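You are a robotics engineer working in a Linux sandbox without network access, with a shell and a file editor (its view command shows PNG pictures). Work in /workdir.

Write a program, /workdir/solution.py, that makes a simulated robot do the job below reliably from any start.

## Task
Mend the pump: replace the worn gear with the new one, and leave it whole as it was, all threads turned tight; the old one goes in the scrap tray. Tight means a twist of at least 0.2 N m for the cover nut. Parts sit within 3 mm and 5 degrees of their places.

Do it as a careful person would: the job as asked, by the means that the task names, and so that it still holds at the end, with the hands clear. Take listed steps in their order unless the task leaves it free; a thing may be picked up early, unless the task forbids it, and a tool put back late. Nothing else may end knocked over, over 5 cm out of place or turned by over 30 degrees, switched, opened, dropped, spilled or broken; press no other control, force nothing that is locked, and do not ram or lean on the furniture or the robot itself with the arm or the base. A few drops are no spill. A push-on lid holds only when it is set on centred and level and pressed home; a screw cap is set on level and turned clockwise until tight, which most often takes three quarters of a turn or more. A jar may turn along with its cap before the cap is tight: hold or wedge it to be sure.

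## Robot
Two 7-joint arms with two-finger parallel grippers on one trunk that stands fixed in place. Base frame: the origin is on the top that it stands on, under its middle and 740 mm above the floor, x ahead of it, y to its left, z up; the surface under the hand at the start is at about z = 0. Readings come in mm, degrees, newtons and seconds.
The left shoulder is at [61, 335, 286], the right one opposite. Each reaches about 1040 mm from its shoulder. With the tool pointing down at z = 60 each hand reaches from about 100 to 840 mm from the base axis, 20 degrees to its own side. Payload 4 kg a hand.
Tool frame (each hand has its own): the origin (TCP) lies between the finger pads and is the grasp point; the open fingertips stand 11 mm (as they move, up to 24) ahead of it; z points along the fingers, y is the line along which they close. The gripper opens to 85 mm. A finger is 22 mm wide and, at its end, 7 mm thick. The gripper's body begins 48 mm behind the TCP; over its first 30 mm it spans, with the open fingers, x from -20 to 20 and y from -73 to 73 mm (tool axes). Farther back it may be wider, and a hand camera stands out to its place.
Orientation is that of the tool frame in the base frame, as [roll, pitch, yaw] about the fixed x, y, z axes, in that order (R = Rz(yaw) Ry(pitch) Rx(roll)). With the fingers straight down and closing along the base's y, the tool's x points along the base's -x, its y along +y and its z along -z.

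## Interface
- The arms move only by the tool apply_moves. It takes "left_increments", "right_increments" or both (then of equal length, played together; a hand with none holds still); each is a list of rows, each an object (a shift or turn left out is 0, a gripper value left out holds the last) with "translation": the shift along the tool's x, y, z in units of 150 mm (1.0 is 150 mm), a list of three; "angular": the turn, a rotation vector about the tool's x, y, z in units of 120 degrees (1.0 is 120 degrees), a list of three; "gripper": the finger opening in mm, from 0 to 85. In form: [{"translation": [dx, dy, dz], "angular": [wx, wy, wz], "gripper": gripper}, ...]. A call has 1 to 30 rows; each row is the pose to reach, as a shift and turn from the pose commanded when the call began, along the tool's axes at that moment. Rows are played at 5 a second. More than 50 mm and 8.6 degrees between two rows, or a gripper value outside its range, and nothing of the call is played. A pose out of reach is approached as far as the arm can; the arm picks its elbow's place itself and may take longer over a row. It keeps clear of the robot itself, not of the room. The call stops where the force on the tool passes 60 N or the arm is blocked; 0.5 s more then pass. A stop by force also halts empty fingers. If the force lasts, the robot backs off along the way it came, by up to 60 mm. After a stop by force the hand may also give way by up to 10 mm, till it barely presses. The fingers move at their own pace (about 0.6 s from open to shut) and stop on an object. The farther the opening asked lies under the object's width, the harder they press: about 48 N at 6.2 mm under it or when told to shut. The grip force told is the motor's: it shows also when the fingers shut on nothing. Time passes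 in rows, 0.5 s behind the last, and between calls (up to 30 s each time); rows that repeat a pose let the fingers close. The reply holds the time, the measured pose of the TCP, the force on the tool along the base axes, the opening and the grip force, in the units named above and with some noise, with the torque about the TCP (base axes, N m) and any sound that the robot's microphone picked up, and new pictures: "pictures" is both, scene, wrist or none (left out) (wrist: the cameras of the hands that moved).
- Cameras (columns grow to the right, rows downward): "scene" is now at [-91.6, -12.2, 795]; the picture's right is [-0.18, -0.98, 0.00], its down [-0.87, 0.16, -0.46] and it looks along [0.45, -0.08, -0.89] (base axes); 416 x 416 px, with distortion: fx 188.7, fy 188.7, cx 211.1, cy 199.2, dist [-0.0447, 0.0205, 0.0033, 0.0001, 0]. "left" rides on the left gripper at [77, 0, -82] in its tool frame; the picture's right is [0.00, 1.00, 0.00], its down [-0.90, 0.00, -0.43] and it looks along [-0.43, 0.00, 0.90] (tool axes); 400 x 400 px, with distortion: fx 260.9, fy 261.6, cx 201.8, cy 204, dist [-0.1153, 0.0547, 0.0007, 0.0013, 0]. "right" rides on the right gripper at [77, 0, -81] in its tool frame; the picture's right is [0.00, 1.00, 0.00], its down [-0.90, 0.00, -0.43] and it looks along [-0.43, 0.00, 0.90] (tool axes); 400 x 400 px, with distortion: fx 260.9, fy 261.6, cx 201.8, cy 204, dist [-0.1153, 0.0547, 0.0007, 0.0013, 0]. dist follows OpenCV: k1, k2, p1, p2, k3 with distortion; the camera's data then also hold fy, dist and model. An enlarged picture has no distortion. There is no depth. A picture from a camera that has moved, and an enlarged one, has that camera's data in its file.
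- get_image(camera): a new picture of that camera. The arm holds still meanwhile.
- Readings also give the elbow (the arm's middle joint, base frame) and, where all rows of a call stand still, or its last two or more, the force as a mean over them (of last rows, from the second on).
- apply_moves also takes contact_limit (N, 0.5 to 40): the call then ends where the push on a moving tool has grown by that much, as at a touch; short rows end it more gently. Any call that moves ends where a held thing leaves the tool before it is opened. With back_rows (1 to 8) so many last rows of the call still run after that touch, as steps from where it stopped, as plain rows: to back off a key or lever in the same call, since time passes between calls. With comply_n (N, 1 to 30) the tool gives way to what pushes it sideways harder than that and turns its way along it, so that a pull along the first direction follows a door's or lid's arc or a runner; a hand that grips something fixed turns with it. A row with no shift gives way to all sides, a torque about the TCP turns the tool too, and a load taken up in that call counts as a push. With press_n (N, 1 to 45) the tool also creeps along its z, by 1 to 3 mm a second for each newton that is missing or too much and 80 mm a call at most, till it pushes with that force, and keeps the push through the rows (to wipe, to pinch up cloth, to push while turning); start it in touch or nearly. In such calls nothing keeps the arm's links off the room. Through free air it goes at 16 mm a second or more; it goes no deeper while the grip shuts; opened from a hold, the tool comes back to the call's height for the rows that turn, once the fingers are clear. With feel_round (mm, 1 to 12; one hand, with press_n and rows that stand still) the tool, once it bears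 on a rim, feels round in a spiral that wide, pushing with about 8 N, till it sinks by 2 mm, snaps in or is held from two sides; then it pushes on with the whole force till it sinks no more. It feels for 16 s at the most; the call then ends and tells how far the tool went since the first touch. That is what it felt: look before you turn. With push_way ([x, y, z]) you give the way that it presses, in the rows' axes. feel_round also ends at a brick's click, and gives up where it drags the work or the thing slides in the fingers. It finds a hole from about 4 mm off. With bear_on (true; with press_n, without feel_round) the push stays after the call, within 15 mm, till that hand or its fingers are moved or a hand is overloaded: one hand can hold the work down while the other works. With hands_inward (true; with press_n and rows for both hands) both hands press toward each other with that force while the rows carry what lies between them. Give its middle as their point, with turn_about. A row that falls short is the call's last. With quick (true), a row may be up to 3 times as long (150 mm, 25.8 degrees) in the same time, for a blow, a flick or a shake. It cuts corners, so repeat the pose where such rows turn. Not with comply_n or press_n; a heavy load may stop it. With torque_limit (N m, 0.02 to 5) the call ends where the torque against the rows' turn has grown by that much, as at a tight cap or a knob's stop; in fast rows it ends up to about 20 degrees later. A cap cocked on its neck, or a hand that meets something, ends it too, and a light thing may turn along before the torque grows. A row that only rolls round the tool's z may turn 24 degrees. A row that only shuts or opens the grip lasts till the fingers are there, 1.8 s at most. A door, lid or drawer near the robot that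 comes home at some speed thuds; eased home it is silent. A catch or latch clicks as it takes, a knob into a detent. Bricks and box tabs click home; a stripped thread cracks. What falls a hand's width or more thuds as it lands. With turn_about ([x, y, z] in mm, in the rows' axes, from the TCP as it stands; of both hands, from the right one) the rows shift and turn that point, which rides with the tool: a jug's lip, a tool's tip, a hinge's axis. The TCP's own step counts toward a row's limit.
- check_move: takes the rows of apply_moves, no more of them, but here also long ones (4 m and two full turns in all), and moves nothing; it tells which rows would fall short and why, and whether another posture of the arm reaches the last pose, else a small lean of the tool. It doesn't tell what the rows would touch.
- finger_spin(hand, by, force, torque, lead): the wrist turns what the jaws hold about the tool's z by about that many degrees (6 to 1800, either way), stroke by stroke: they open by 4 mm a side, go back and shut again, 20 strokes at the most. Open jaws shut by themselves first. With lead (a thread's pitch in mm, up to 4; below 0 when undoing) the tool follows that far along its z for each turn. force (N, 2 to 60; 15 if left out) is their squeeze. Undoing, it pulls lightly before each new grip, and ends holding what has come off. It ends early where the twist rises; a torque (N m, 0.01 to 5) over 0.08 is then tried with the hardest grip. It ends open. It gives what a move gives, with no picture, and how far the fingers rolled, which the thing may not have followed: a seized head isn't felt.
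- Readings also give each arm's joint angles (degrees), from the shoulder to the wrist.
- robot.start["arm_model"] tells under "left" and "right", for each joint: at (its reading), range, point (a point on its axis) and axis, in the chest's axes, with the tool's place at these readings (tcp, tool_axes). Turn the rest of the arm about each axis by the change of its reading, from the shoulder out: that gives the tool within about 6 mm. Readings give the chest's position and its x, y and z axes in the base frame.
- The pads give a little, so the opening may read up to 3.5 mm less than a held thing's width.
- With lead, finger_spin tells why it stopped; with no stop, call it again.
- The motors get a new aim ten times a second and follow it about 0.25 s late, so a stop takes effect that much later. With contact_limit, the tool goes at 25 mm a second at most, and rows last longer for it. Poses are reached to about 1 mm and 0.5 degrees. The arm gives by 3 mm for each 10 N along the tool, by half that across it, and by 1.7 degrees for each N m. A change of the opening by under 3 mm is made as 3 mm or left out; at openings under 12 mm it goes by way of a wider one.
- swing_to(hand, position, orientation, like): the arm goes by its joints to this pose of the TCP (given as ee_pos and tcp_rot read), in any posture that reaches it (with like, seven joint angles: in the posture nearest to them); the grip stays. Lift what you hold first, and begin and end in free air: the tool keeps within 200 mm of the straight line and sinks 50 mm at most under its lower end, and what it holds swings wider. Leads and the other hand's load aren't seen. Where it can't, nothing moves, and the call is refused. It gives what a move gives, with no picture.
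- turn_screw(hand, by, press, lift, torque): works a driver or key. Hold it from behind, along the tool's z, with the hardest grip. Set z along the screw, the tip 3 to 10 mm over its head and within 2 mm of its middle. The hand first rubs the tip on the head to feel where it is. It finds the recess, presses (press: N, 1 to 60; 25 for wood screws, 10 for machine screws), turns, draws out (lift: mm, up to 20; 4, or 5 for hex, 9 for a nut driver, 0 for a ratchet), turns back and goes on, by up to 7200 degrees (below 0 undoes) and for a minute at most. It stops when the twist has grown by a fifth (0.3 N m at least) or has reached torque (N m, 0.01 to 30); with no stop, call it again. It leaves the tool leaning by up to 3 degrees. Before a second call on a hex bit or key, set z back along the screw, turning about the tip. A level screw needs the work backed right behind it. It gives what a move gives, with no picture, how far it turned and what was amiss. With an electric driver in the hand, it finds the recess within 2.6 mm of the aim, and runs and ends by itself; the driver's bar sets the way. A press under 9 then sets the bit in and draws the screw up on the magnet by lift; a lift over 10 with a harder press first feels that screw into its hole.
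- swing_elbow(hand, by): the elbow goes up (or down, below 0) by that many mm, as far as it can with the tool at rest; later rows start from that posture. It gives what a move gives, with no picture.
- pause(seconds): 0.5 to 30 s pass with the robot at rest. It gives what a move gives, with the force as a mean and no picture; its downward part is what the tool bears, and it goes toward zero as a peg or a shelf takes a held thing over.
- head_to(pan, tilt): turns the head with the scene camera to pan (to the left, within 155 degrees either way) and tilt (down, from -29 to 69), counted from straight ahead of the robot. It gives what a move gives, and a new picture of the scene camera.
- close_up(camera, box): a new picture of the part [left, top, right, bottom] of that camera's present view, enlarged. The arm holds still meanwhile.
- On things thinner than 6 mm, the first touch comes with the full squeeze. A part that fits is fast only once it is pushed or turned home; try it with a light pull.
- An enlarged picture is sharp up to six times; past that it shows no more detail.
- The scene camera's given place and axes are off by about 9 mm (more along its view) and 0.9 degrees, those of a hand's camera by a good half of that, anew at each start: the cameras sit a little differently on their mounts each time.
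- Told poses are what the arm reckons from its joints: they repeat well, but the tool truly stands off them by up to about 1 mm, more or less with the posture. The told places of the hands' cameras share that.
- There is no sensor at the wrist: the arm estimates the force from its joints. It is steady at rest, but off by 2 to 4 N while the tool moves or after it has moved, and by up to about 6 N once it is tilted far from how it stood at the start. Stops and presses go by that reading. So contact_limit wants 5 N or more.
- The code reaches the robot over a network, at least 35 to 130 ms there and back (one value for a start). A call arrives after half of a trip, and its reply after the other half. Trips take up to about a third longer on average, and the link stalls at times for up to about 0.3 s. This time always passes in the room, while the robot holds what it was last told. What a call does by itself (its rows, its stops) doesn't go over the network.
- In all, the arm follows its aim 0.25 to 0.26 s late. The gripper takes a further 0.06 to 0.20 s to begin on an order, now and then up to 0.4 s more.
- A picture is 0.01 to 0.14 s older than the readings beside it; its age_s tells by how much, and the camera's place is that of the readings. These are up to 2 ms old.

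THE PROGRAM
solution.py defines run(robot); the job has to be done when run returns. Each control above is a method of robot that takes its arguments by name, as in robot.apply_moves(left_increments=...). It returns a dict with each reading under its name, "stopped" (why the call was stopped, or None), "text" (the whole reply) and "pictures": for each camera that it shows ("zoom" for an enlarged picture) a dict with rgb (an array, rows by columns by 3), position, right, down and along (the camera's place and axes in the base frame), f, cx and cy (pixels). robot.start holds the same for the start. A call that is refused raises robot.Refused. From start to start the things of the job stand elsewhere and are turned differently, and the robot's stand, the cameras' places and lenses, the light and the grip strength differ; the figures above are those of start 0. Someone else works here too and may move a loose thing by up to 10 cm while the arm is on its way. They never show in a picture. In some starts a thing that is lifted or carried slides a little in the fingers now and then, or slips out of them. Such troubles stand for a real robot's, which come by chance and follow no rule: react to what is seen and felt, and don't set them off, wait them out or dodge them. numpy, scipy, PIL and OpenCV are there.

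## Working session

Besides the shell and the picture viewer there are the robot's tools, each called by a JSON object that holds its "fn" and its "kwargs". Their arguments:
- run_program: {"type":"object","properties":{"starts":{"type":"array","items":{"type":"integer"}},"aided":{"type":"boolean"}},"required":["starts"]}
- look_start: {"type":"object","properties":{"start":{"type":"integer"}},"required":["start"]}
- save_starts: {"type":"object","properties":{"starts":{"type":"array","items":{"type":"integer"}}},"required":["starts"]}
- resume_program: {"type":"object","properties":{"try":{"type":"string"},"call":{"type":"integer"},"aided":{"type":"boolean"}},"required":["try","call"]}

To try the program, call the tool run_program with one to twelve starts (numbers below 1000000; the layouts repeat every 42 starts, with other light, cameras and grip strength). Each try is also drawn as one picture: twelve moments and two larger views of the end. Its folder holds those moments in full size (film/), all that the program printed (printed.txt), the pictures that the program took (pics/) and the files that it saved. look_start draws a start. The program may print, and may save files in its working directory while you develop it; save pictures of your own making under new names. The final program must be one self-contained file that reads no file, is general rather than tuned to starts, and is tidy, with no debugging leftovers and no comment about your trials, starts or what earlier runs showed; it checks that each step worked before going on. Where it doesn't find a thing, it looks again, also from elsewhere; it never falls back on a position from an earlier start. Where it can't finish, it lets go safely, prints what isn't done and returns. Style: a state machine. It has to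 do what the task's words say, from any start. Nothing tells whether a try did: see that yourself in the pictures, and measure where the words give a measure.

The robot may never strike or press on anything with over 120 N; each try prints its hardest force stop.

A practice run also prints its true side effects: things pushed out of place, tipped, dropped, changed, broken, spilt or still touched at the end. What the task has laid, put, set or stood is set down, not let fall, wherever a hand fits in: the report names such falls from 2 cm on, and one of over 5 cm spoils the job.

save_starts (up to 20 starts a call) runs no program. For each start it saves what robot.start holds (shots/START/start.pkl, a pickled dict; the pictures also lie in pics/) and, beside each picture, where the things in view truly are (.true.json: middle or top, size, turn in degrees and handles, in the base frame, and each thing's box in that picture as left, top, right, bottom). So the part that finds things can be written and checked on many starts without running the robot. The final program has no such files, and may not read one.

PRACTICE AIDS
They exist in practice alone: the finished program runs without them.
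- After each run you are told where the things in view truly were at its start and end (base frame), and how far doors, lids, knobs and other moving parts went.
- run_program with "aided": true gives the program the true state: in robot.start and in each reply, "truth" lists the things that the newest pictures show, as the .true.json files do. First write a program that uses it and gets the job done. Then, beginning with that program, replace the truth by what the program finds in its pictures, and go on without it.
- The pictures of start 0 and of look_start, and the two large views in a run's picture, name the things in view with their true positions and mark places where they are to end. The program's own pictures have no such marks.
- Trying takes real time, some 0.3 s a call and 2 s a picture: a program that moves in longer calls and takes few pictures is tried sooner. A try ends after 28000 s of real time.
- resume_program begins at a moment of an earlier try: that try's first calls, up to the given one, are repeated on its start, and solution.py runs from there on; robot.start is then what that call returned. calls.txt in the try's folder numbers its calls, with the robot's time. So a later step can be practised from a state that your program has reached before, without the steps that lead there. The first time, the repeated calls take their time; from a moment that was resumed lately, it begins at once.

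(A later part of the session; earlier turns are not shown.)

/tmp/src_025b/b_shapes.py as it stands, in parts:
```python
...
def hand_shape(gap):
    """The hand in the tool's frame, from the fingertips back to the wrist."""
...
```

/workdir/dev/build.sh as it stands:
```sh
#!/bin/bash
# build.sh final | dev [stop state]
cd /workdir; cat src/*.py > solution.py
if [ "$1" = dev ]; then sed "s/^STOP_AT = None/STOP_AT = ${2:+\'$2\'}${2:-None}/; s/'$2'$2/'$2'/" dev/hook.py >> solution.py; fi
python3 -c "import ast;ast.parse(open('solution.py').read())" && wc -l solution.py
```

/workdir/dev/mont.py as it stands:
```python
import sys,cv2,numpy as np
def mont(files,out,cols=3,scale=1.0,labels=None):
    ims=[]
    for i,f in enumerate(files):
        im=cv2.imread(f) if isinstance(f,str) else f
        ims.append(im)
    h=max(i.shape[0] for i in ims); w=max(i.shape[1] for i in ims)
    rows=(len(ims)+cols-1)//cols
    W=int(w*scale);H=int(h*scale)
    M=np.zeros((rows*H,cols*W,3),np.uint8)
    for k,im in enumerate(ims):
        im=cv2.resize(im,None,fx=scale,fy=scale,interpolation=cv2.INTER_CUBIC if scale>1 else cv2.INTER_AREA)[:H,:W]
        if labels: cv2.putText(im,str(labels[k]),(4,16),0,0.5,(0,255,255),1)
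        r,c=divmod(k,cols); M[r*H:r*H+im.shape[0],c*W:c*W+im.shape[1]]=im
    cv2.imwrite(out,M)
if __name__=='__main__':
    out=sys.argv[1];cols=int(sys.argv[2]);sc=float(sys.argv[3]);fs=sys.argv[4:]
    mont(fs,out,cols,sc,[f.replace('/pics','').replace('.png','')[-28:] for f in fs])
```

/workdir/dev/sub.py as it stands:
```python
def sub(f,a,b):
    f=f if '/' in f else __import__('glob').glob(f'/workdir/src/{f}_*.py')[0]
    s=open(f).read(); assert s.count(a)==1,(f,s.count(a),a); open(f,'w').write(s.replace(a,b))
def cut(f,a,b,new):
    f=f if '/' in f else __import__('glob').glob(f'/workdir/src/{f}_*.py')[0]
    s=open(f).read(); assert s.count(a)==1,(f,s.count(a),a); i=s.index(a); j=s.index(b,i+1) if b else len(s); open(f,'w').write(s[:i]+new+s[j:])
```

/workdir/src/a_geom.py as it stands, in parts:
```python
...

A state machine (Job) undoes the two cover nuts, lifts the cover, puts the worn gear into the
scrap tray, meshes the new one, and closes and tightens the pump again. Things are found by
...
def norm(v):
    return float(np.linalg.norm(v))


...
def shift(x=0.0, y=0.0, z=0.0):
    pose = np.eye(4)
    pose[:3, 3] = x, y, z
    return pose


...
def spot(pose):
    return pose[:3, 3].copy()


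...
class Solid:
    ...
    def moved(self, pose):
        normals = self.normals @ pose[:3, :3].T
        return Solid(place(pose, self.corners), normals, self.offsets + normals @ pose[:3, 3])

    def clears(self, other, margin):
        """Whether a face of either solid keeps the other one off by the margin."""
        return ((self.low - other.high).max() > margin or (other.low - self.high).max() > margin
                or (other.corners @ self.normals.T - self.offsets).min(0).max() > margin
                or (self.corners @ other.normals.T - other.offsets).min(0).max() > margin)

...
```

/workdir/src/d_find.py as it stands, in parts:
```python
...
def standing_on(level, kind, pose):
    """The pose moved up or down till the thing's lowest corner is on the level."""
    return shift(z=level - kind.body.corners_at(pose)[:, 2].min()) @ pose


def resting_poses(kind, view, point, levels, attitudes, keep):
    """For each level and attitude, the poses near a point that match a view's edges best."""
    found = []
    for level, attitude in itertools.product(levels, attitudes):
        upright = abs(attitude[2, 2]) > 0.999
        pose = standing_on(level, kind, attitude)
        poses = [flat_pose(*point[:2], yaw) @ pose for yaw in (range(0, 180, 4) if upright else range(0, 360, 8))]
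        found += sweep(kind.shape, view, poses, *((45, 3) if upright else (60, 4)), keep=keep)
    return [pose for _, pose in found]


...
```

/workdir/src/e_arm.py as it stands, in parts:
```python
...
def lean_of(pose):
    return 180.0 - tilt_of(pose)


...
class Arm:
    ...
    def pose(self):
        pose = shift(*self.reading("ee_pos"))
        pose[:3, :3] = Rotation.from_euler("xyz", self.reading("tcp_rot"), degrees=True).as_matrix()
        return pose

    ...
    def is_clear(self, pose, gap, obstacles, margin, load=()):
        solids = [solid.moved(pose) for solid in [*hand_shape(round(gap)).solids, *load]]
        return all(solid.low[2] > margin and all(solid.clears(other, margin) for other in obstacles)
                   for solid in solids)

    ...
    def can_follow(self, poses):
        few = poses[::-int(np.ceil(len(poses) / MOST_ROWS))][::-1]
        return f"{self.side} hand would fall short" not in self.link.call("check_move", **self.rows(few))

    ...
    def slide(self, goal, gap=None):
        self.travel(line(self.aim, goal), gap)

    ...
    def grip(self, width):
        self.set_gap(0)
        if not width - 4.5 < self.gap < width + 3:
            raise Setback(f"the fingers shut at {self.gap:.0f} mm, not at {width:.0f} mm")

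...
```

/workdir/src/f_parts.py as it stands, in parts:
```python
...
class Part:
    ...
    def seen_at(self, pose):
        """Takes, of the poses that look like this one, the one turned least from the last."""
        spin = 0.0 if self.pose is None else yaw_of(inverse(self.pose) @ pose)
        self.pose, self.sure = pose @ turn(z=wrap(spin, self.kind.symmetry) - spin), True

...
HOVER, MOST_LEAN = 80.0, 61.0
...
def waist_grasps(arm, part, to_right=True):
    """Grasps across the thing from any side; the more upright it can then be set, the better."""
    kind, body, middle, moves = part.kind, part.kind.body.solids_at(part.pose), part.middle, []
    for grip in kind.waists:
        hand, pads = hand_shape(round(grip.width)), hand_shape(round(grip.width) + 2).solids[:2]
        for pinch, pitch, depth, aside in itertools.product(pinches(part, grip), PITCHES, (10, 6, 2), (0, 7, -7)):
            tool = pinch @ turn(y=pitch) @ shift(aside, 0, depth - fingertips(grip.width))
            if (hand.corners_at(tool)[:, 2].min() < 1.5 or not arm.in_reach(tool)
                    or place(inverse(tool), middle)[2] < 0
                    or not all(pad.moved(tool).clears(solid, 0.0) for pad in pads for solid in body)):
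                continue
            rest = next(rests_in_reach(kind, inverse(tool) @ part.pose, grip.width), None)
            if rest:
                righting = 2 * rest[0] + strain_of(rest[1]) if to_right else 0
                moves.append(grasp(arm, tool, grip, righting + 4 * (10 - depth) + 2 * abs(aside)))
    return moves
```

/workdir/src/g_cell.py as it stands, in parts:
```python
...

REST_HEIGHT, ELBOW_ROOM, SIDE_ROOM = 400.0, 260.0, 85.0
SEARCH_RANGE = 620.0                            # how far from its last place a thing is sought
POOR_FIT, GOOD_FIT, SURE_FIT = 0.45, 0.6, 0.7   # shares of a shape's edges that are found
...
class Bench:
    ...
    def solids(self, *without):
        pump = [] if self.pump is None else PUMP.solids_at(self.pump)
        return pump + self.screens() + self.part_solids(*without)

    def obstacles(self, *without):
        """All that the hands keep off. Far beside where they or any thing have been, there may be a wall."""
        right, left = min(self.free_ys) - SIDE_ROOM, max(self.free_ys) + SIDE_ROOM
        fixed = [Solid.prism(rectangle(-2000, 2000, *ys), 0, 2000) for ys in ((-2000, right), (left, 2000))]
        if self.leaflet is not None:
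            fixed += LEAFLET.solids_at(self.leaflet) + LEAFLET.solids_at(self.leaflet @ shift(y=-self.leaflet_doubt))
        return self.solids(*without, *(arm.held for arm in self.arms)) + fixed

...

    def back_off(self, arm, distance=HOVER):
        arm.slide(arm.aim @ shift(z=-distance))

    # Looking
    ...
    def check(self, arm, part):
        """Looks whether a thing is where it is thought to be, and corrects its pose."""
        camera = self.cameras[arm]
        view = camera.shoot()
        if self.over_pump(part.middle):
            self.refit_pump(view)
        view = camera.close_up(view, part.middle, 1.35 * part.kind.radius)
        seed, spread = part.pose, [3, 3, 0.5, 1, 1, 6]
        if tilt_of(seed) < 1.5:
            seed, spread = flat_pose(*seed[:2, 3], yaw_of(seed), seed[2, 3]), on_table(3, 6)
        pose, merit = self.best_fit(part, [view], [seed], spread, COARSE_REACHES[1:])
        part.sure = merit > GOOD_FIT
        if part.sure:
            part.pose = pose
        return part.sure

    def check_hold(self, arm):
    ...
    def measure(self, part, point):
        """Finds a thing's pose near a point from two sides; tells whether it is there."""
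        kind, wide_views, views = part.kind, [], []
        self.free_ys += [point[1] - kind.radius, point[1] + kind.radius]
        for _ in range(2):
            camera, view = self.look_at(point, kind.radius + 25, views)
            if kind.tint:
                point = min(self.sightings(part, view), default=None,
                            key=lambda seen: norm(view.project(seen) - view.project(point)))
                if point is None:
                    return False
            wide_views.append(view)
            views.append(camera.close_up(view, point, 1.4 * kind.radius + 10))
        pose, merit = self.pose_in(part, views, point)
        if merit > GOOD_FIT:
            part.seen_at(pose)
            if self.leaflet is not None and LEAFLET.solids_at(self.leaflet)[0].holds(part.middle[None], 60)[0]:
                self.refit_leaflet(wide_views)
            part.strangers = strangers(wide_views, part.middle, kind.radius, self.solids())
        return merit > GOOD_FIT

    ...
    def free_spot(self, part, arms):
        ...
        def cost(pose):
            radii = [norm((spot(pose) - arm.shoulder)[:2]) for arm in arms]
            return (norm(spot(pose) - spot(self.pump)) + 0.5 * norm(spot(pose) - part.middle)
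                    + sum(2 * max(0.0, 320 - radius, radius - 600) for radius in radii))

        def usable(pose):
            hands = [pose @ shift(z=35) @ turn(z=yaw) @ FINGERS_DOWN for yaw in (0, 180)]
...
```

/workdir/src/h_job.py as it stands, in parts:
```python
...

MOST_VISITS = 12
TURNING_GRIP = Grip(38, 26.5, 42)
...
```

View /tmp/a.png

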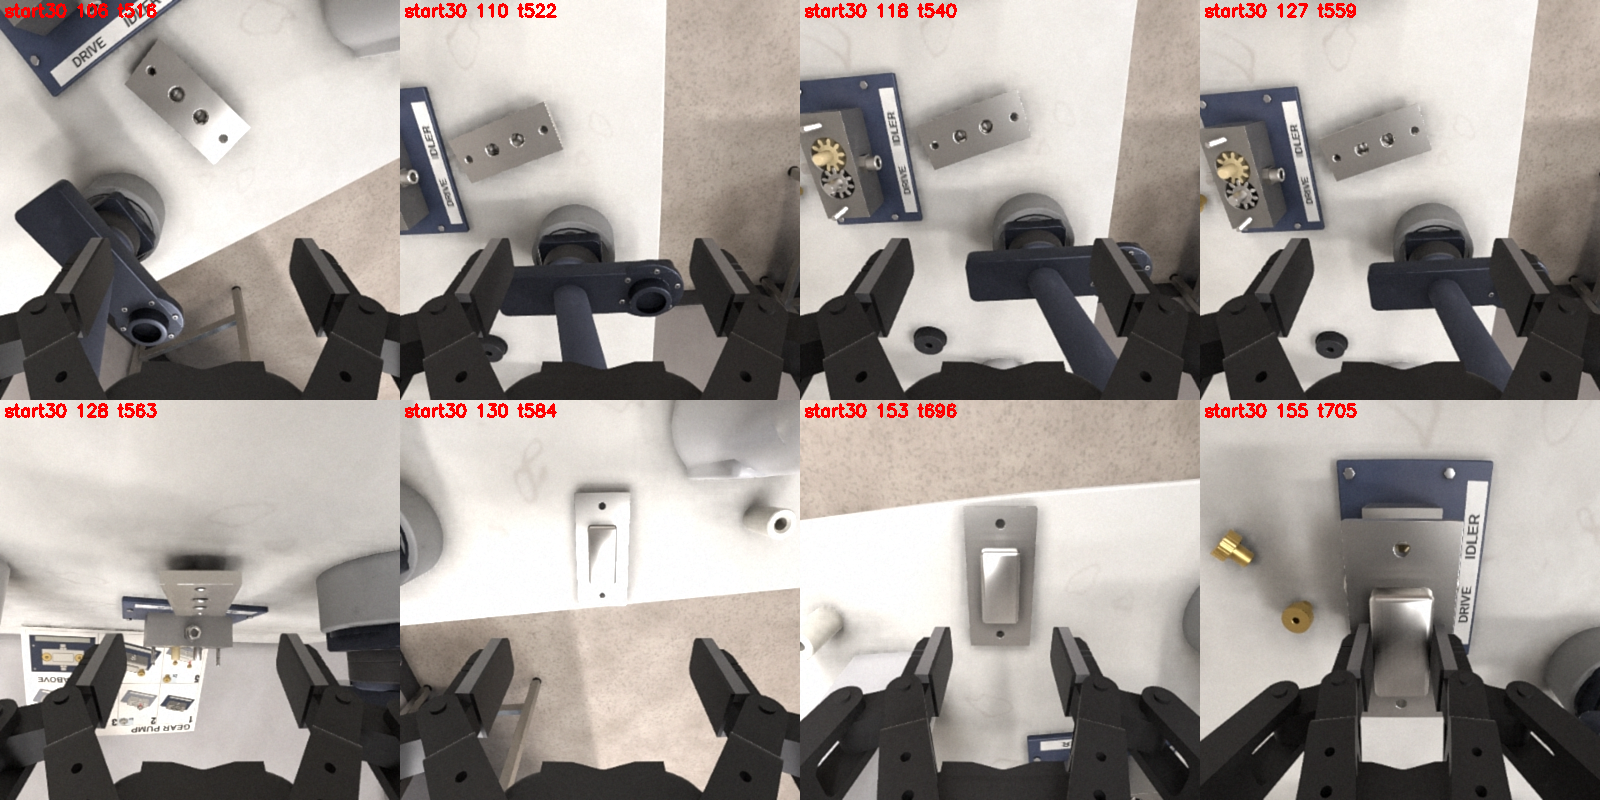

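View /workdir/runs/026_start30/film.png

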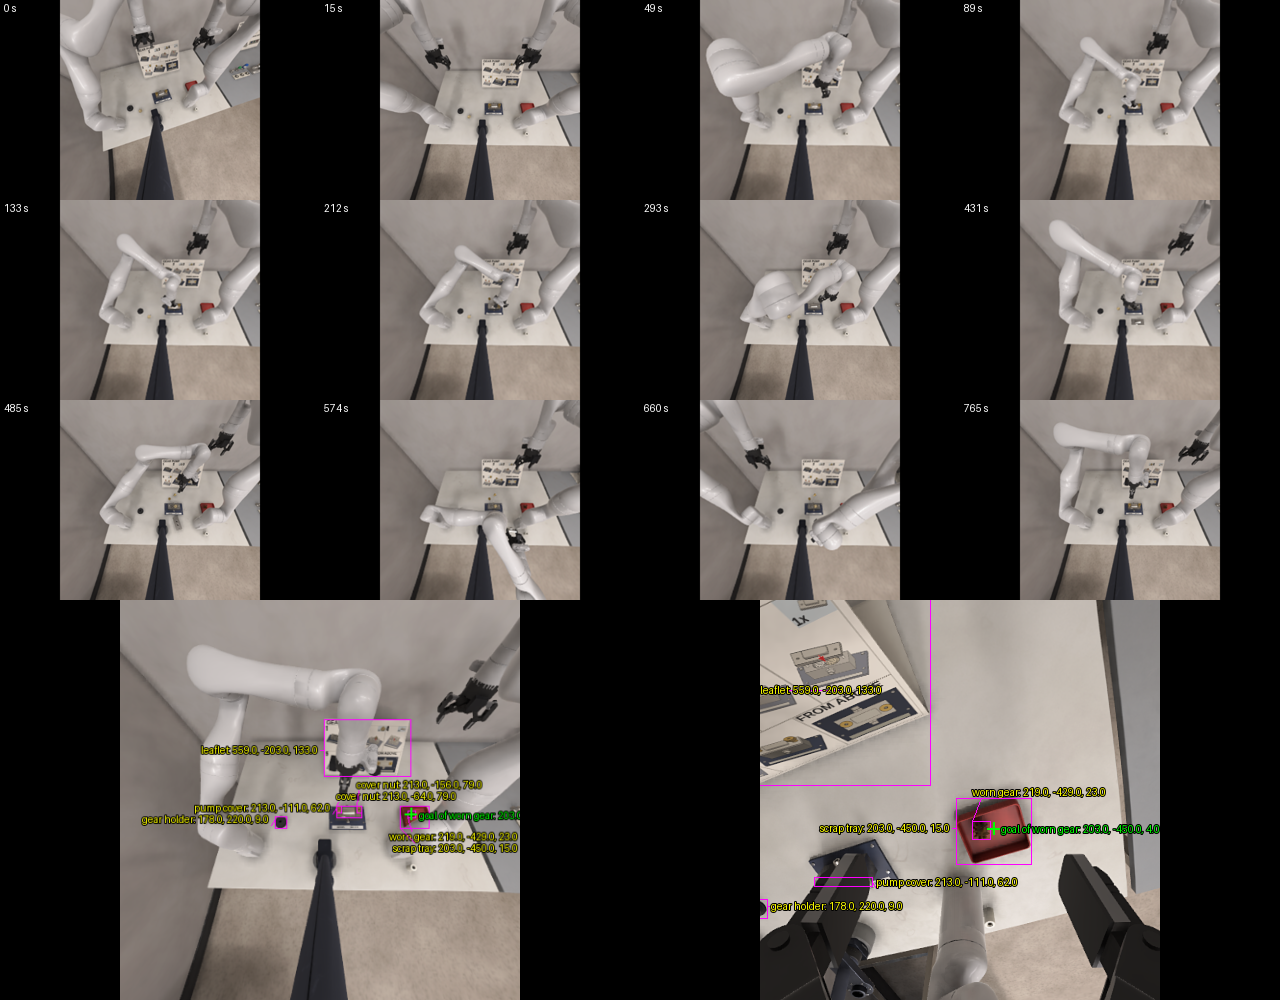

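```bash
cd /workdir && for d in runs/020_* runs/025_* runs/026_*; do echo "$(basename $d) $(grep -h 'survey pump' $d/log.txt | head -1 | sed 's/.*pump \[\([^]]*\)\].*\] y[^ ]* t[^ ]* \(left\|right\)/\1 \2/' | tr -s ' ') :: $(grep -h ' spot ' $d/log.txt | head -4 | sed 's/.*spot //; s/ view.*//; s/cover nut/nut/' | tr -s ' ' | tr '\n' ';')"; done
```

```text
020_start10  219.1 -112.9 0. left :: nut [318.3 -49.6];nut [ 318.2 -154.6];cover [ 78. -126.7];new gear [196.9 39.1];
020_start11 207.9 -9.9 0. right :: nut [318.4 49.6];nut [318.3 -25.7];cover [ 333.5 -130.6];new gear [213.2 139.9];
020_start12 257.8 149.4 -0. right :: nut [143. 95.5];nut [263.2 -10.4];cover [188.1 -40.2];
020_start14 243.4 83.7 -0. right :: nut [142.9 105. ];nut [262.8 -60.2];cover [127.9 14.9];
020_start15 262.8 133.6 -0. right :: nut [369. 94.6];nut [384.2 169.7];cover [129.2 140.3];new gear [189.4 290.4];
020_start17 199.8 23.4 0. right :: nut [318.1 99.4];nut [317.8 -5.3];cover [212.3 219.5];
020_start18 223.9 45.8 -0. right :: nut [319.2 99. ];nut [318.9 -6. ];cover [333.6 -96.1];
020_start19 500.8 -93.3 -0. right :: nut [447.6 17.6];nut [553.1 17.9];cover [ 509.2 -222.3];new gear [ 358.7 -118.1];
020_start21 206. -13.6 -0. right :: nut [318.5 -55.4];nut [318.8 49.3];cover [ 333.5 -160.7];new gear [242.7 139.9];
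020_start5 528. -94.6 0. right :: nut [450.2 18.2];nut [525.3 33. ];cover [ 510.8 -222. ];new gear [ 359.5 -118.4];
020_start8 224.3 102.5 -0. right :: nut [318.4 44.5];nut [333.7 119.2];cover [ 78.8 134.9];
020_start9 511.1 -92.7 0. right :: nut [ 495.5 -207.8];nut [ 570.6 -207.5];cover [330.3 -88.1];cover [ 331.4 -132.9];
025_start1 522.7 -84.1 0. right :: nut [525.9 47.5];cover [ 509.5 -222.4];cover [ 374.3 -191.1];cover [ 373.6 -191.6];
025_start12 256.6 149.2 -0. right :: nut [143. 80.4];nut [262.7 -10.7];cover [187.6 -40.3];cover [187.1 -39.1];
025_start16 217.2 82.1 0. right :: nut [318.2 44. ];nut [332.8 119.1];cover [ 77.8 134. ];new gear [333. 194.];
025_start20 216.6 -10. 0. right :: nut [317.4 -56.3];nut [333.7 18.3];cover [334.5 123.3];cover [333.8 124.8];
025_start27 221.6 -68.3 -0. right :: nut [ 318.2 -105.7];cover [153.5 119.8];nut [ 317.6 -106.3];nut [332.8 -61.4];
025_start35 217. 89.1 0. right :: nut [317.7 148.3];cover [333.3 43.7];new gear [ 93. 150.2];new gear [ 93. 119.4];
025_start36 269.3 159.3 0. right :: nut [367.6 64.2];cover [127.7 80.3];new gear [232.3 -10. ];new gear [291.8 -10. ];
025_start37 263.4 150.7 -0. right :: nut [367.7 213.1];nut [143.1 124.5];cover [128.8 34. ];new gear [ 51.6 110.1];
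025_start39 492.4 -72. -0. right :: nut [448.2 18.2];cover [ 508.9 -221.4];new gear [ 357.4 -116.5];new gear [ 358.3 -101.4];
025_start7 500.7 -90.2 0. right :: nut [449.1 17.5];cover [ 510.1 -222. ];cover [ 510.5 -221.8];new gear [ 360.3 -132.3];
026_start1 522.5 -84.1 0. right :: nut [525.9 17.6];cover [ 554.7 -222.5];cover [ 464.4 -251.8];new gear [ 359.3 -102.1];
026_start14 243.1 83.9 -0. right :: nut [143.9 105.2];nut [263.9 -60.1];cover [128.8 14.8];cover [129.1 15.1];
026_start19 500.7 -93.3 -0. right :: nut [448.2 17.7];nut [553.1 18.2];cover [ 509.3 -222. ];new gear [ 358.6 -117.2];
026_start24 210.4 -5.2 0. right :: nut [317.3 -86.2];cover [333.1 78.7];new gear [212.3 139.8];
026_start3 205.7 94.6 0. right :: nut [318.4 43.6];nut [333.9 118.2];cover [ 78.8 133.7];new gear [229.2 239. ];
026_start30  194.3 -118.4 0. left :: nut [317.9 -49.8];cover [ 77.5 -124.9];cover [ 77.6 -140.4];new gear [198. 39.6];
026_start5 528. -94.6 0. right :: nut [450. 17.];nut [555.3 17.3];cover [ 510.6 -222.8];new gear [ 359.7 -117.6];
026_start9 511. -92.7 0. right :: nut [ 495.7 -207.5];cover [ 480.9 -282.9];cover [331.2 -42.1];new gear [ 421.1 -208. ];
```

```bash
cd /workdir && python3 - <<'E'
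exec(open('dev/sub.py').read())
sub('g','''            return (norm(spot(pose) - spot(self.pump)) + 0.5 * norm(spot(pose) - part.middle)
                    + sum(2 * max(0.0, 320 - radius, radius - 600) for radius in radii))
''','''            return (norm(spot(pose) - spot(self.pump)) + 0.5 * norm(spot(pose) - part.middle)
                    + sum(2 * max(0.0, 320 - radius, radius - 600) for radius in radii)
                    + 2 * max(0.0, TRUNK_ROOM - pose[0, 3]))
''')
sub('g','''REST_HEIGHT, ELBOW_ROOM, SIDE_ROOM = 400.0, 260.0, 85.0
''','''REST_HEIGHT, ELBOW_ROOM, SIDE_ROOM, TRUNK_ROOM = 400.0, 260.0, 85.0, 160.0
''')
sub('g','''    def back_off(self, arm, distance=HOVER):
        arm.slide(arm.aim @ shift(z=-distance))
''','''    def back_off(self, arm):
        """Draws the open hand back along its fingers, or up if a leaning hand has no room for that."""
        back = arm.aim @ shift(z=-HOVER)
        free = lean_of(back) < 10 or (arm.is_clear(back, arm.gap, self.obstacles(), 8.0) and arm.can_follow([back]))
        arm.slide(back if free else shift(z=HOVER) @ arm.aim)
''')
sub('d','''def resting_poses(''','''def settled(kind, pose):
    """A thing that seems to be a little in or over the table is on it."""
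    resting = standing_on(0, kind, pose)
    return resting if abs(resting[2, 3] - pose[2, 3]) < 3 else pose


def resting_poses(''')
sub('g','''        if part.sure:
            part.pose = pose
        return part.sure
''','''        if part.sure:
            part.pose = settled(part.kind, pose)
        return part.sure
''')
sub('g','''            part.seen_at(pose)
            if self.leaflet''','''            part.seen_at(settled(kind, pose))
            if self.leaflet''')
sub('f','hand_shape(round(grip.width) + 2).solids[:2]','hand_shape(round(grip.width) + 4).solids[:2]')
sub('f','pad.moved(tool).clears(solid, 0.0)','pad.moved(tool).clears(solid, 1.5)')
sub('h','MOST_VISITS = 12','MOST_VISITS = 20')
E
cat dev/t19.py; cat dev/lib.py
```

```text
exec(open('/workdir/dev/lib.py').read())
import time
class R:
    start=pickle.load(open('/workdir/shots/24/start.pkl','rb'))
link=Link(R); arm=Arm(link,'right')
for kind,tilts in((COVER_NUT,(0,71,90,180)),(NEW_GEAR,(0,43,90,124,180)),(PUMP_COVER,(0,9,45,90,135,180))):
  for tilt in tilts:
    for yaw in (0,60,120,200):
        p=Part(kind); p.pose=standing_on(0,kind,flat_pose(380,-60,yaw)@(turn(x=tilt) if kind is PUMP_COVER else turn(y=tilt)))
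        t=time.time(); ms=waist_grasps(arm,p); t=time.time()-t
        if not ms: print(kind.name,tilt,yaw,'none %.1fs'%t); continue
        m=min(ms,key=lambda m:m.cost); hold=inverse(m.touch)@p.pose
        print(kind.name,tilt,yaw,len(ms),'w',m.grip.width,'lean %.0f'%lean_of(m.touch),'cost %.0f'%m.cost,[(t,round(lean_of(x))) for t,x in rests_in_reach(kind,hold,m.grip.width)],'%.1fs'%t)
import glob,pickle,sys,json
sys.path.insert(0,'/workdir/dev')
from mont import mont
for f in sorted(glob.glob('/workdir/src/*.py')):
    exec(compile(open(f).read(),f,'exec'))
np.set_printoptions(precision=2,suppress=True,linewidth=170)
def draw(view,shape,pose,scale=2,img=None,col=(0,255,0),others=(),gain=1.0):
    if img is None: img=cv2.resize(np.clip(view.rgb[...,::-1]*gain,0,255).astype(np.uint8),None,fx=scale,fy=scale,interpolation=cv2.INTER_CUBIC)
    p,t=shape.seen_edges(pose,view.eye,[*view.hand,*others])
    for u in (view.project(place(pose,p))+0.5)*scale-0.5:
        if abs(u).max()<5000: cv2.circle(img,tuple(int(v) for v in np.round(u*16)),14,col,-1,cv2.LINE_AA,4)
    return img
def rectify(view,pose,x0,x1,y0,y1,z,res):
    xs=np.arange(x0,x1,res); ys=np.arange(y1,y0,-res); X,Y=np.meshgrid(xs,ys)
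    P=place(pose,np.dstack([X,Y,np.full_like(X,z,dtype=float)]))
    return sample(np.ascontiguousarray(view.rgb[...,::-1]),view.project(P))
def tool_of(l):
    T=np.eye(4); T[:3,3]=l[2][0]; T[:3,:3]=l[2][1]; return T
def fit_dims(items,start,spread,reaches):
    """items: list of (view, f) with f(numbers)->(shape,pose)"""
    start=np.array(start,float); spread=np.array(spread,float); n=start.copy()
    for reach in reaches:
        S=[];M=[];W=[]
        for view,f in items:
            s,pose=f(n); pts,tan=s.seen_edges(pose,view.eye,view.hand)
            px,ac=view.crossings(place(pose,pts),tan@pose[:3,:3].T); ins=view.lens.shows(px,4)
            ppm=view.pixels_per_mm(place(pose,pts).mean(0)); rp=max(2.0,reach*ppm)
            miss,st=view.nearest_edges(px,ac,rp); cols=[]
            for e in np.eye(len(n)):
                for h in(1e-4,-1e-4,1e-6):
                    s2,p2=f(n+h*e)
                    if s2 is s: q=pts
                    else: q=s2.seen_edges(p2,view.eye,view.hand)[0] if (len(s2.points)!=len(s.points) or not np.array_equal(s2.points,s.points) or str(s2.barrels)!=str(s.barrels)) else pts
                    if len(q)==len(pts): break
                cols.append(((view.project(place(p2,q))-px)*ac).sum(1)/h if len(q)==len(pts) else 0*miss)
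            S.append(np.stack(cols,1)/rp);M.append(miss/rp);W.append(st*ins)
        S,M,W=map(np.concatenate,(S,M,W)); step=np.zeros(len(n))
        for w in(1,.5,.25,.25):
            t=W/(1+((M-S@step)/w)**2)**2
            H=(S.T*t)@S+np.diag(spread**-2.); step=np.linalg.solve(H,(S.T*t)@M+(start-n)/spread**2)
        n+=step
    return n

def mkview(pic,corr=None,tc=None,hand=()):
    return View(pic,told_pose(pic),np.eye(4) if corr is None else corr,3.0,table_colour_in(pic['rgb']) if tc is None else tc,hand)
def truth_of(s):
    th={}
    for c in ['scene','left','right']:
        for t in json.load(open(f'/workdir/shots/{s}/pics/000_{c}.true.json'))['things']:
            if 'centre' in t: th[t['name']]=t
    return th

KINDS=[COVER_NUT,COVER_NUT,PUMP_COVER,SCRAP_TRAY,NEW_GEAR,WORN_GEAR,DRIVE_GEAR]
def load(run):
    f=glob.glob(f'/workdir/runs/{run}/log.pkl')[0]
    return pickle.load(open(f,'rb'))
def logview(L,i):
    e=L['views'][i]; pic={**e['pic'],'rgb':cv2.imdecode(e['pic']['rgb'],1)}
    hand=hand_shape(round(e['gap'])).solids_at(e['tool'])[:FINGER_SOLIDS] if e['tool'] is not None else []
    if 'v2' not in L: e=dict(e,tc=e['tc']-[0,e['tc'][2]/2,0])
    v=View(pic,e['told'],e['corr'],25.0 if e['cam']=='scene' else 3.0,e['tc'],hand); v.e=e; v.idx=i
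    return v
def tile(imgs,cols,out,labels=None):
    h=max(i.shape[0] for i in imgs); w=max(i.shape[1] for i in imgs)
    rows=-(-len(imgs)//cols); M=np.zeros((rows*h,cols*w,3),np.uint8)
    for k,i in enumerate(imgs):
        i=i.copy()
        if labels: cv2.putText(i,str(labels[k]),(4,16),0,0.55,(0,0,255),2)
        M[k//cols*h:k//cols*h+i.shape[0],k%cols*w:k%cols*w+i.shape[1]]=i
    cv2.imwrite(out,M)
def fakebench(e):
    b=Bench.__new__(Bench); b.pump=e['pump']; b.leaflet=e['leaflet']; b.posts=[Solid.prism(circle(48,61,y,8),0,340) for y in (335,-335)]+[Solid.prism(circle(45,corners=8),0,400)]; b.arms=[]; b.leaflet_doubt=30.
    b.parts=[Part(k) for k in KINDS]
    for p,(pose,sure) in zip(b.parts,e['parts']): p.pose,p.sure=pose,sure
    b.nuts=b.parts[:2]; b.cover,b.tray,b.new_gear,b.worn_gear,b.drive_gear=b.parts[2:]
    return b
def terr(kind,pose,truth):
    T=[t for t in truth or [] if t['name']=={'cover':'pump cover'}.get(kind.name,kind.name) and 'centre' in t]
    if not T or pose is None: return 'no truth'
    c=place(pose,[0,0,{'cover':11,'cover nut':13.5,'scrap tray':15}.get(kind.name,21.5)]); t=min(T,key=lambda t:norm(c-t['centre']))
    return 'err %s dyaw %.1f tilt %.1f/%s'%(c-t['centre'],wrap(yaw_of(pose)-t['yaw'],kind.symmetry),tilt_of(pose),t.get('tilt'))
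```

```bash
cd /workdir && python3 dev/t19.py > /tmp/new.txt; mv src /tmp/src_new && cp -r /tmp/src_025b src && python3 dev/t19.py > /tmp/old.txt; rm -r src; mv /tmp/src_new src; paste -d'|' <(cut -c1-80 /tmp/old.txt | awk '{printf "%-80s\n",$0}') /tmp/new.txt
```

```text
cover nut 0 0 2011 w 26.5 lean 0 cost 44 [(0, 0)] 1.7s                          |cover nut 0 0 2011 w 26.5 lean 0 cost 44 [(0, 0)] 1.6s
cover nut 0 60 2025 w 26.5 lean 0 cost 43 [(0, 0)] 1.8s                         |cover nut 0 60 2025 w 26.5 lean 0 cost 43 [(0, 0)] 1.7s
cover nut 0 120 1980 w 26.5 lean 0 cost 45 [(0, 0)] 1.7s                        |cover nut 0 120 1980 w 26.5 lean 0 cost 45 [(0, 0)] 1.6s
cover nut 0 200 2028 w 26.5 lean 0 cost 44 [(0, 0)] 1.7s                        |cover nut 0 200 2028 w 26.5 lean 0 cost 44 [(0, 0)] 1.7s
cover nut 71 0 274 w 26.5 lean 28 cost 140 [(0, 43), (71, 28), (90, 47)] 0.3s   |cover nut 71 0 270 w 26.5 lean 28 cost 140 [(0, 43), (71, 28), (90, 47)] 0.3s
cover nut 71 60 181 w 26.5 lean 28 cost 148 [(0, 43), (71, 28), (90, 47)] 0.2s  |cover nut 71 60 177 w 26.5 lean 28 cost 148 [(0, 43), (71, 28), (90, 47)] 0.2s
cover nut 71 120 302 w 26.5 lean 28 cost 140 [(0, 43), (71, 28), (90, 47)] 0.3s |cover nut 71 120 298 w 26.5 lean 28 cost 140 [(0, 43), (71, 28), (90, 47)] 0.3s
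cover nut 71 200 178 w 26.5 lean 28 cost 146 [(0, 43), (71, 28), (90, 47)] 0.2s |cover nut 71 200 176 w 26.5 lean 28 cost 146 [(0, 43), (71, 28), (90, 47)] 0.2s
cover nut 90 0 317 w 26.5 lean 44 cost 160 [(0, 46), (71, 25), (90, 44)] 0.4s   |cover nut 90 0 277 w 26.5 lean 44 cost 160 [(0, 46), (71, 25), (90, 44)] 0.3s
cover nut 90 60 210 w 26.5 lean 44 cost 168 [(0, 46), (71, 25), (90, 44)] 0.3s  |cover nut 90 60 181 w 26.5 lean 44 cost 168 [(0, 46), (71, 25), (90, 44)] 0.3s
cover nut 90 120 342 w 26.5 lean 44 cost 160 [(0, 46), (71, 25), (90, 44)] 0.4s |cover nut 90 120 300 w 26.5 lean 44 cost 160 [(0, 46), (71, 25), (90, 44)] 0.3s
cover nut 90 200 216 w 26.5 lean 47 cost 197 [(0, 46), (71, 25), (90, 44)] 0.3s |cover nut 90 200 187 w 26.5 lean 47 cost 197 [(0, 46), (71, 25), (90, 44)] 0.2s
cover nut 180 0 1613 w 14.6 lean 52 cost 341 [(90, 38), (180, 52)] 2.1s         |cover nut 180 0 1410 w 14.6 lean 44 cost 345 [(90, 46), (180, 44)] 1.8s
cover nut 180 60 1622 w 14.6 lean 52 cost 340 [(90, 38), (180, 52)] 2.1s        |cover nut 180 60 1416 w 14.6 lean 44 cost 345 [(90, 46), (180, 44)] 1.8s
cover nut 180 120 1603 w 14.6 lean 52 cost 341 [(90, 38), (180, 52)] 2.2s       |cover nut 180 120 1399 w 14.6 lean 44 cost 344 [(90, 46), (180, 44)] 1.8s
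cover nut 180 200 1627 w 14.6 lean 52 cost 341 [(90, 38), (180, 52)] 2.1s       |cover nut 180 200 1420 w 14.6 lean 44 cost 345 [(90, 46), (180, 44)] 1.7s
new gear 0 0 3385 w 35 lean 0 cost 44 [(0, 0), (43, 43)] 3.1s                   |new gear 0 0 3169 w 35 lean 0 cost 44 [(0, 0), (43, 43)] 2.6s
new gear 0 60 3408 w 35 lean 0 cost 43 [(0, 0)] 3.0s                            |new gear 0 60 3190 w 35 lean 0 cost 43 [(0, 0)] 2.6s
new gear 0 120 3344 w 35 lean 0 cost 45 [(0, 0), (43, 43)] 3.0s                 |new gear 0 120 3130 w 35 lean 0 cost 45 [(0, 0), (43, 43)] 2.6s
new gear 0 200 3414 w 35 lean 0 cost 44 [(0, 0)] 3.1s                           |new gear 0 200 3196 w 35 lean 0 cost 44 [(0, 0)] 2.5s
new gear 43 0 866 w 35 lean 0 cost 95 [(0, 43), (43, 0), (90, 47)] 0.8s         |new gear 43 0 793 w 35 lean 0 cost 95 [(0, 43), (43, 0), (90, 47)] 0.7s
new gear 43 60 620 w 35 lean 0 cost 105 [(0, 43), (43, 0), (90, 47)] 0.7s       |new gear 43 60 569 w 35 lean 0 cost 105 [(0, 43), (43, 0), (90, 47)] 0.6s
new gear 43 120 1056 w 35 lean 0 cost 93 [(0, 43), (43, 0), (90, 47)] 1.0s      |new gear 43 120 960 w 35 lean 0 cost 93 [(0, 43), (43, 0), (90, 47)] 0.8s
new gear 43 200 499 w 35 lean 20 cost 99 [(0, 23), (43, 20)] 0.6s               |new gear 43 200 451 w 35 lean 20 cost 99 [(0, 23), (43, 20)] 0.5s
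new gear 90 0 494 w 35 lean 44 cost 146 [(0, 46), (43, 3), (90, 44)] 0.6s       |new gear 90 0 462 w 35 lean 44 cost 146 [(0, 46), (43, 3), (90, 44)] 0.5s
new gear 90 60 330 w 35 lean 44 cost 154 [(0, 46), (43, 3), (90, 44)] 0.4s      |new gear 90 60 309 w 35 lean 44 cost 154 [(0, 46), (43, 3), (90, 44)] 0.4s
new gear 90 120 553 w 35 lean 44 cost 147 [(0, 46), (43, 3), (90, 44)] 0.6s     |new gear 90 120 515 w 35 lean 44 cost 147 [(0, 46), (43, 3), (90, 44)] 0.5s
new gear 90 200 315 w 35 lean 47 cost 180 [(0, 46), (43, 3), (90, 44)] 0.4s     |new gear 90 200 297 w 35 lean 47 cost 180 [(0, 46), (43, 3), (90, 44)] 0.4s
new gear 124 0 495 w 35 lean 36 cost 223 [(43, 45), (90, 2), (123, 35)] 0.5s    |new gear 124 0 493 w 35 lean 36 cost 223 [(43, 45), (90, 2), (123, 35)] 0.5s
new gear 124 60 280 w 35 lean 36 cost 230 [(43, 45), (90, 2), (123, 35)] 0.3s   |new gear 124 60 279 w 35 lean 36 cost 230 [(43, 45), (90, 2), (123, 35)] 0.3s
new gear 124 120 518 w 35 lean 36 cost 223 [(43, 45), (90, 2), (123, 35)] 0.6s  |new gear 124 120 516 w 35 lean 36 cost 223 [(43, 45), (90, 2), (123, 35)] 0.5s
new gear 124 200 312 w 35 lean 28 cost 243 [(43, 53), (90, 6), (123, 27)] 0.4s  |new gear 124 200 310 w 35 lean 28 cost 243 [(43, 53), (90, 6), (123, 27)] 0.3s
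new gear 180 0 2066 w 35 lean 44 cost 314 [(90, 46), (123, 13), (180, 44)] 2.5s |new gear 180 0 2066 w 35 lean 44 cost 314 [(90, 46), (123, 13), (180, 44)] 2.2s
new gear 180 60 2081 w 35 lean 44 cost 314 [(90, 46), (123, 13), (180, 44)] 2.5s|new gear 180 60 2081 w 35 lean 44 cost 314 [(90, 46), (123, 13), (180, 44)] 2.3s
new gear 180 120 2032 w 35 lean 44 cost 313 [(90, 46), (123, 13), (180, 44)] 2.4|new gear 180 120 2032 w 35 lean 44 cost 313 [(90, 46), (123, 13), (180, 44)] 2.2s
new gear 180 200 2084 w 35 lean 44 cost 314 [(90, 46), (123, 13), (180, 44)] 2.5|new gear 180 200 2084 w 35 lean 44 cost 314 [(90, 46), (123, 13), (180, 44)] 2.3s
cover 0 0 372 w 28 lean 0 cost 68 [(0, 0), (60, 60)] 0.4s                       |cover 0 0 268 w 28 lean 0 cost 68 [(0, 0), (60, 60)] 0.4s
cover 0 60 297 w 58 lean 0 cost 59 [(0, 0), (60, 60)] 0.4s                      |cover 0 60 215 w 58 lean 0 cost 59 [(0, 0), (60, 60)] 0.3s
cover 0 120 262 w 28 lean 0 cost 65 [(0, 0), (60, 60)] 0.4s                     |cover 0 120 188 w 28 lean 0 cost 65 [(0, 0), (60, 60)] 0.3s
cover 0 200 301 w 58 lean 0 cost 67 [(0, 0)] 0.4s                               |cover 0 200 219 w 58 lean 0 cost 67 [(0, 0)] 0.3s
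cover 9 0 326 w 28 lean 9 cost 78 [(0, 0), (60, 60)] 0.4s                       |cover 9 0 226 w 28 lean 9 cost 78 [(0, 0), (60, 60)] 0.3s
cover 9 60 322 w 58 lean 0 cost 68 [(0, 9), (60, 51)] 0.4s                      |cover 9 60 224 w 58 lean 12 cost 76 [(0, 3), (60, 57)] 0.3s
cover 9 120 240 w 28 lean 9 cost 73 [(0, 0), (60, 60)] 0.4s                     |cover 9 120 164 w 28 lean 9 cost 73 [(0, 0), (60, 60)] 0.3s
cover 9 200 326 w 58 lean 0 cost 76 [(0, 9), (60, 51)] 0.4s                     |cover 9 200 228 w 28 lean 9 cost 81 [(0, 0), (60, 60)] 0.3s
cover 45 0 196 w 58 lean 44 cost 108 [(0, 1), (60, 59)] 0.3s                    |cover 45 0 144 w 58 lean 44 cost 108 [(0, 1), (60, 59)] 0.2s
cover 45 60 196 w 58 lean 36 cost 109 [(0, 9), (60, 51)] 0.3s                   |cover 45 60 144 w 58 lean 44 cost 110 [(0, 1), (60, 59)] 0.2s
cover 45 120 66 w 58 lean 36 cost 127 [(0, 9), (60, 51)] 0.1s                   |cover 45 120 50 w 58 lean 44 cost 127 [(0, 1)] 0.1s
cover 45 200 196 w 58 lean 36 cost 117 [(0, 9), (60, 51)] 0.3s                  |cover 45 200 144 w 58 lean 44 cost 117 [(0, 1)] 0.2s
cover 90 0 74 w 58 lean 44 cost 167 [(0, 46), (60, 14), (72, 26)] 0.2s          |cover 90 0 58 w 58 lean 44 cost 182 [(0, 46), (60, 14), (72, 26)] 0.2s
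cover 90 60 74 w 58 lean 44 cost 169 [(0, 46), (60, 14), (72, 26)] 0.2s         |cover 90 60 58 w 58 lean 44 cost 185 [(0, 46), (60, 14), (72, 26)] 0.2s
cover 90 120 30 w 58 lean 44 cost 187 [(0, 46), (60, 14), (72, 26)] 0.1s        |cover 90 120 26 w 58 lean 44 cost 203 [(0, 46), (60, 14), (72, 26)] 0.1s
cover 90 200 74 w 58 lean 44 cost 178 [(0, 46), (60, 14), (72, 26)] 0.2s        |cover 90 200 58 w 58 lean 44 cost 194 [(0, 46), (60, 14), (72, 26)] 0.2s
cover 135 0 none 0.1s                                                           |cover 135 0 none 0.1s
cover 135 60 none 0.1s                                                          |cover 135 60 none 0.1s
cover 135 120 none 0.1s                                                         |cover 135 120 none 0.1s
cover 135 200 none 0.1s                                                         |cover 135 200 none 0.1s
cover 180 0 372 w 52 lean 52 cost 341 [(72, 56), (180, 52)] 0.5s                |cover 180 0 372 w 52 lean 52 cost 341 [(72, 56), (180, 52)] 0.4s
cover 180 60 215 w 52 lean 0 cost 421 [(180, 0)] 0.3s                           |cover 180 60 215 w 52 lean 0 cost 421 [(180, 0)] 0.3s
cover 180 120 378 w 52 lean 52 cost 332 [(72, 56), (180, 52)] 0.5s              |cover 180 120 378 w 52 lean 52 cost 332 [(72, 56), (180, 52)] 0.4s
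cover 180 200 215 w 52 lean 0 cost 419 [(180, 0)] 0.3s                          |cover 180 200 215 w 52 lean 0 cost 419 [(180, 0)] 0.3s
```

```bash
cd /workdir && dev/build.sh final && cp -r src /tmp/src_027 && grep -n "DEV\|truth\|open(" solution.py; head -20 solution.py
```

```text
2211 solution.py
"""Mends a gear pump.

A state machine (Job) undoes the two cover nuts, lifts the cover, puts the worn gear into the
scrap tray, meshes the new one, and closes and tightens the pump again. Things are found by
their colours and measured by fitting their shapes to the edges in the hand cameras' pictures.
Every step is checked; after a setback the hands are emptied and the state is entered anew.
"""

import collections
import contextlib
import enum
import functools
import itertools
from dataclasses import dataclass, replace
from typing import Callable, Optional

import cv2
import numpy as np
from scipy.optimize import least_squares
from scipy.spatial.transform import Rotation
```

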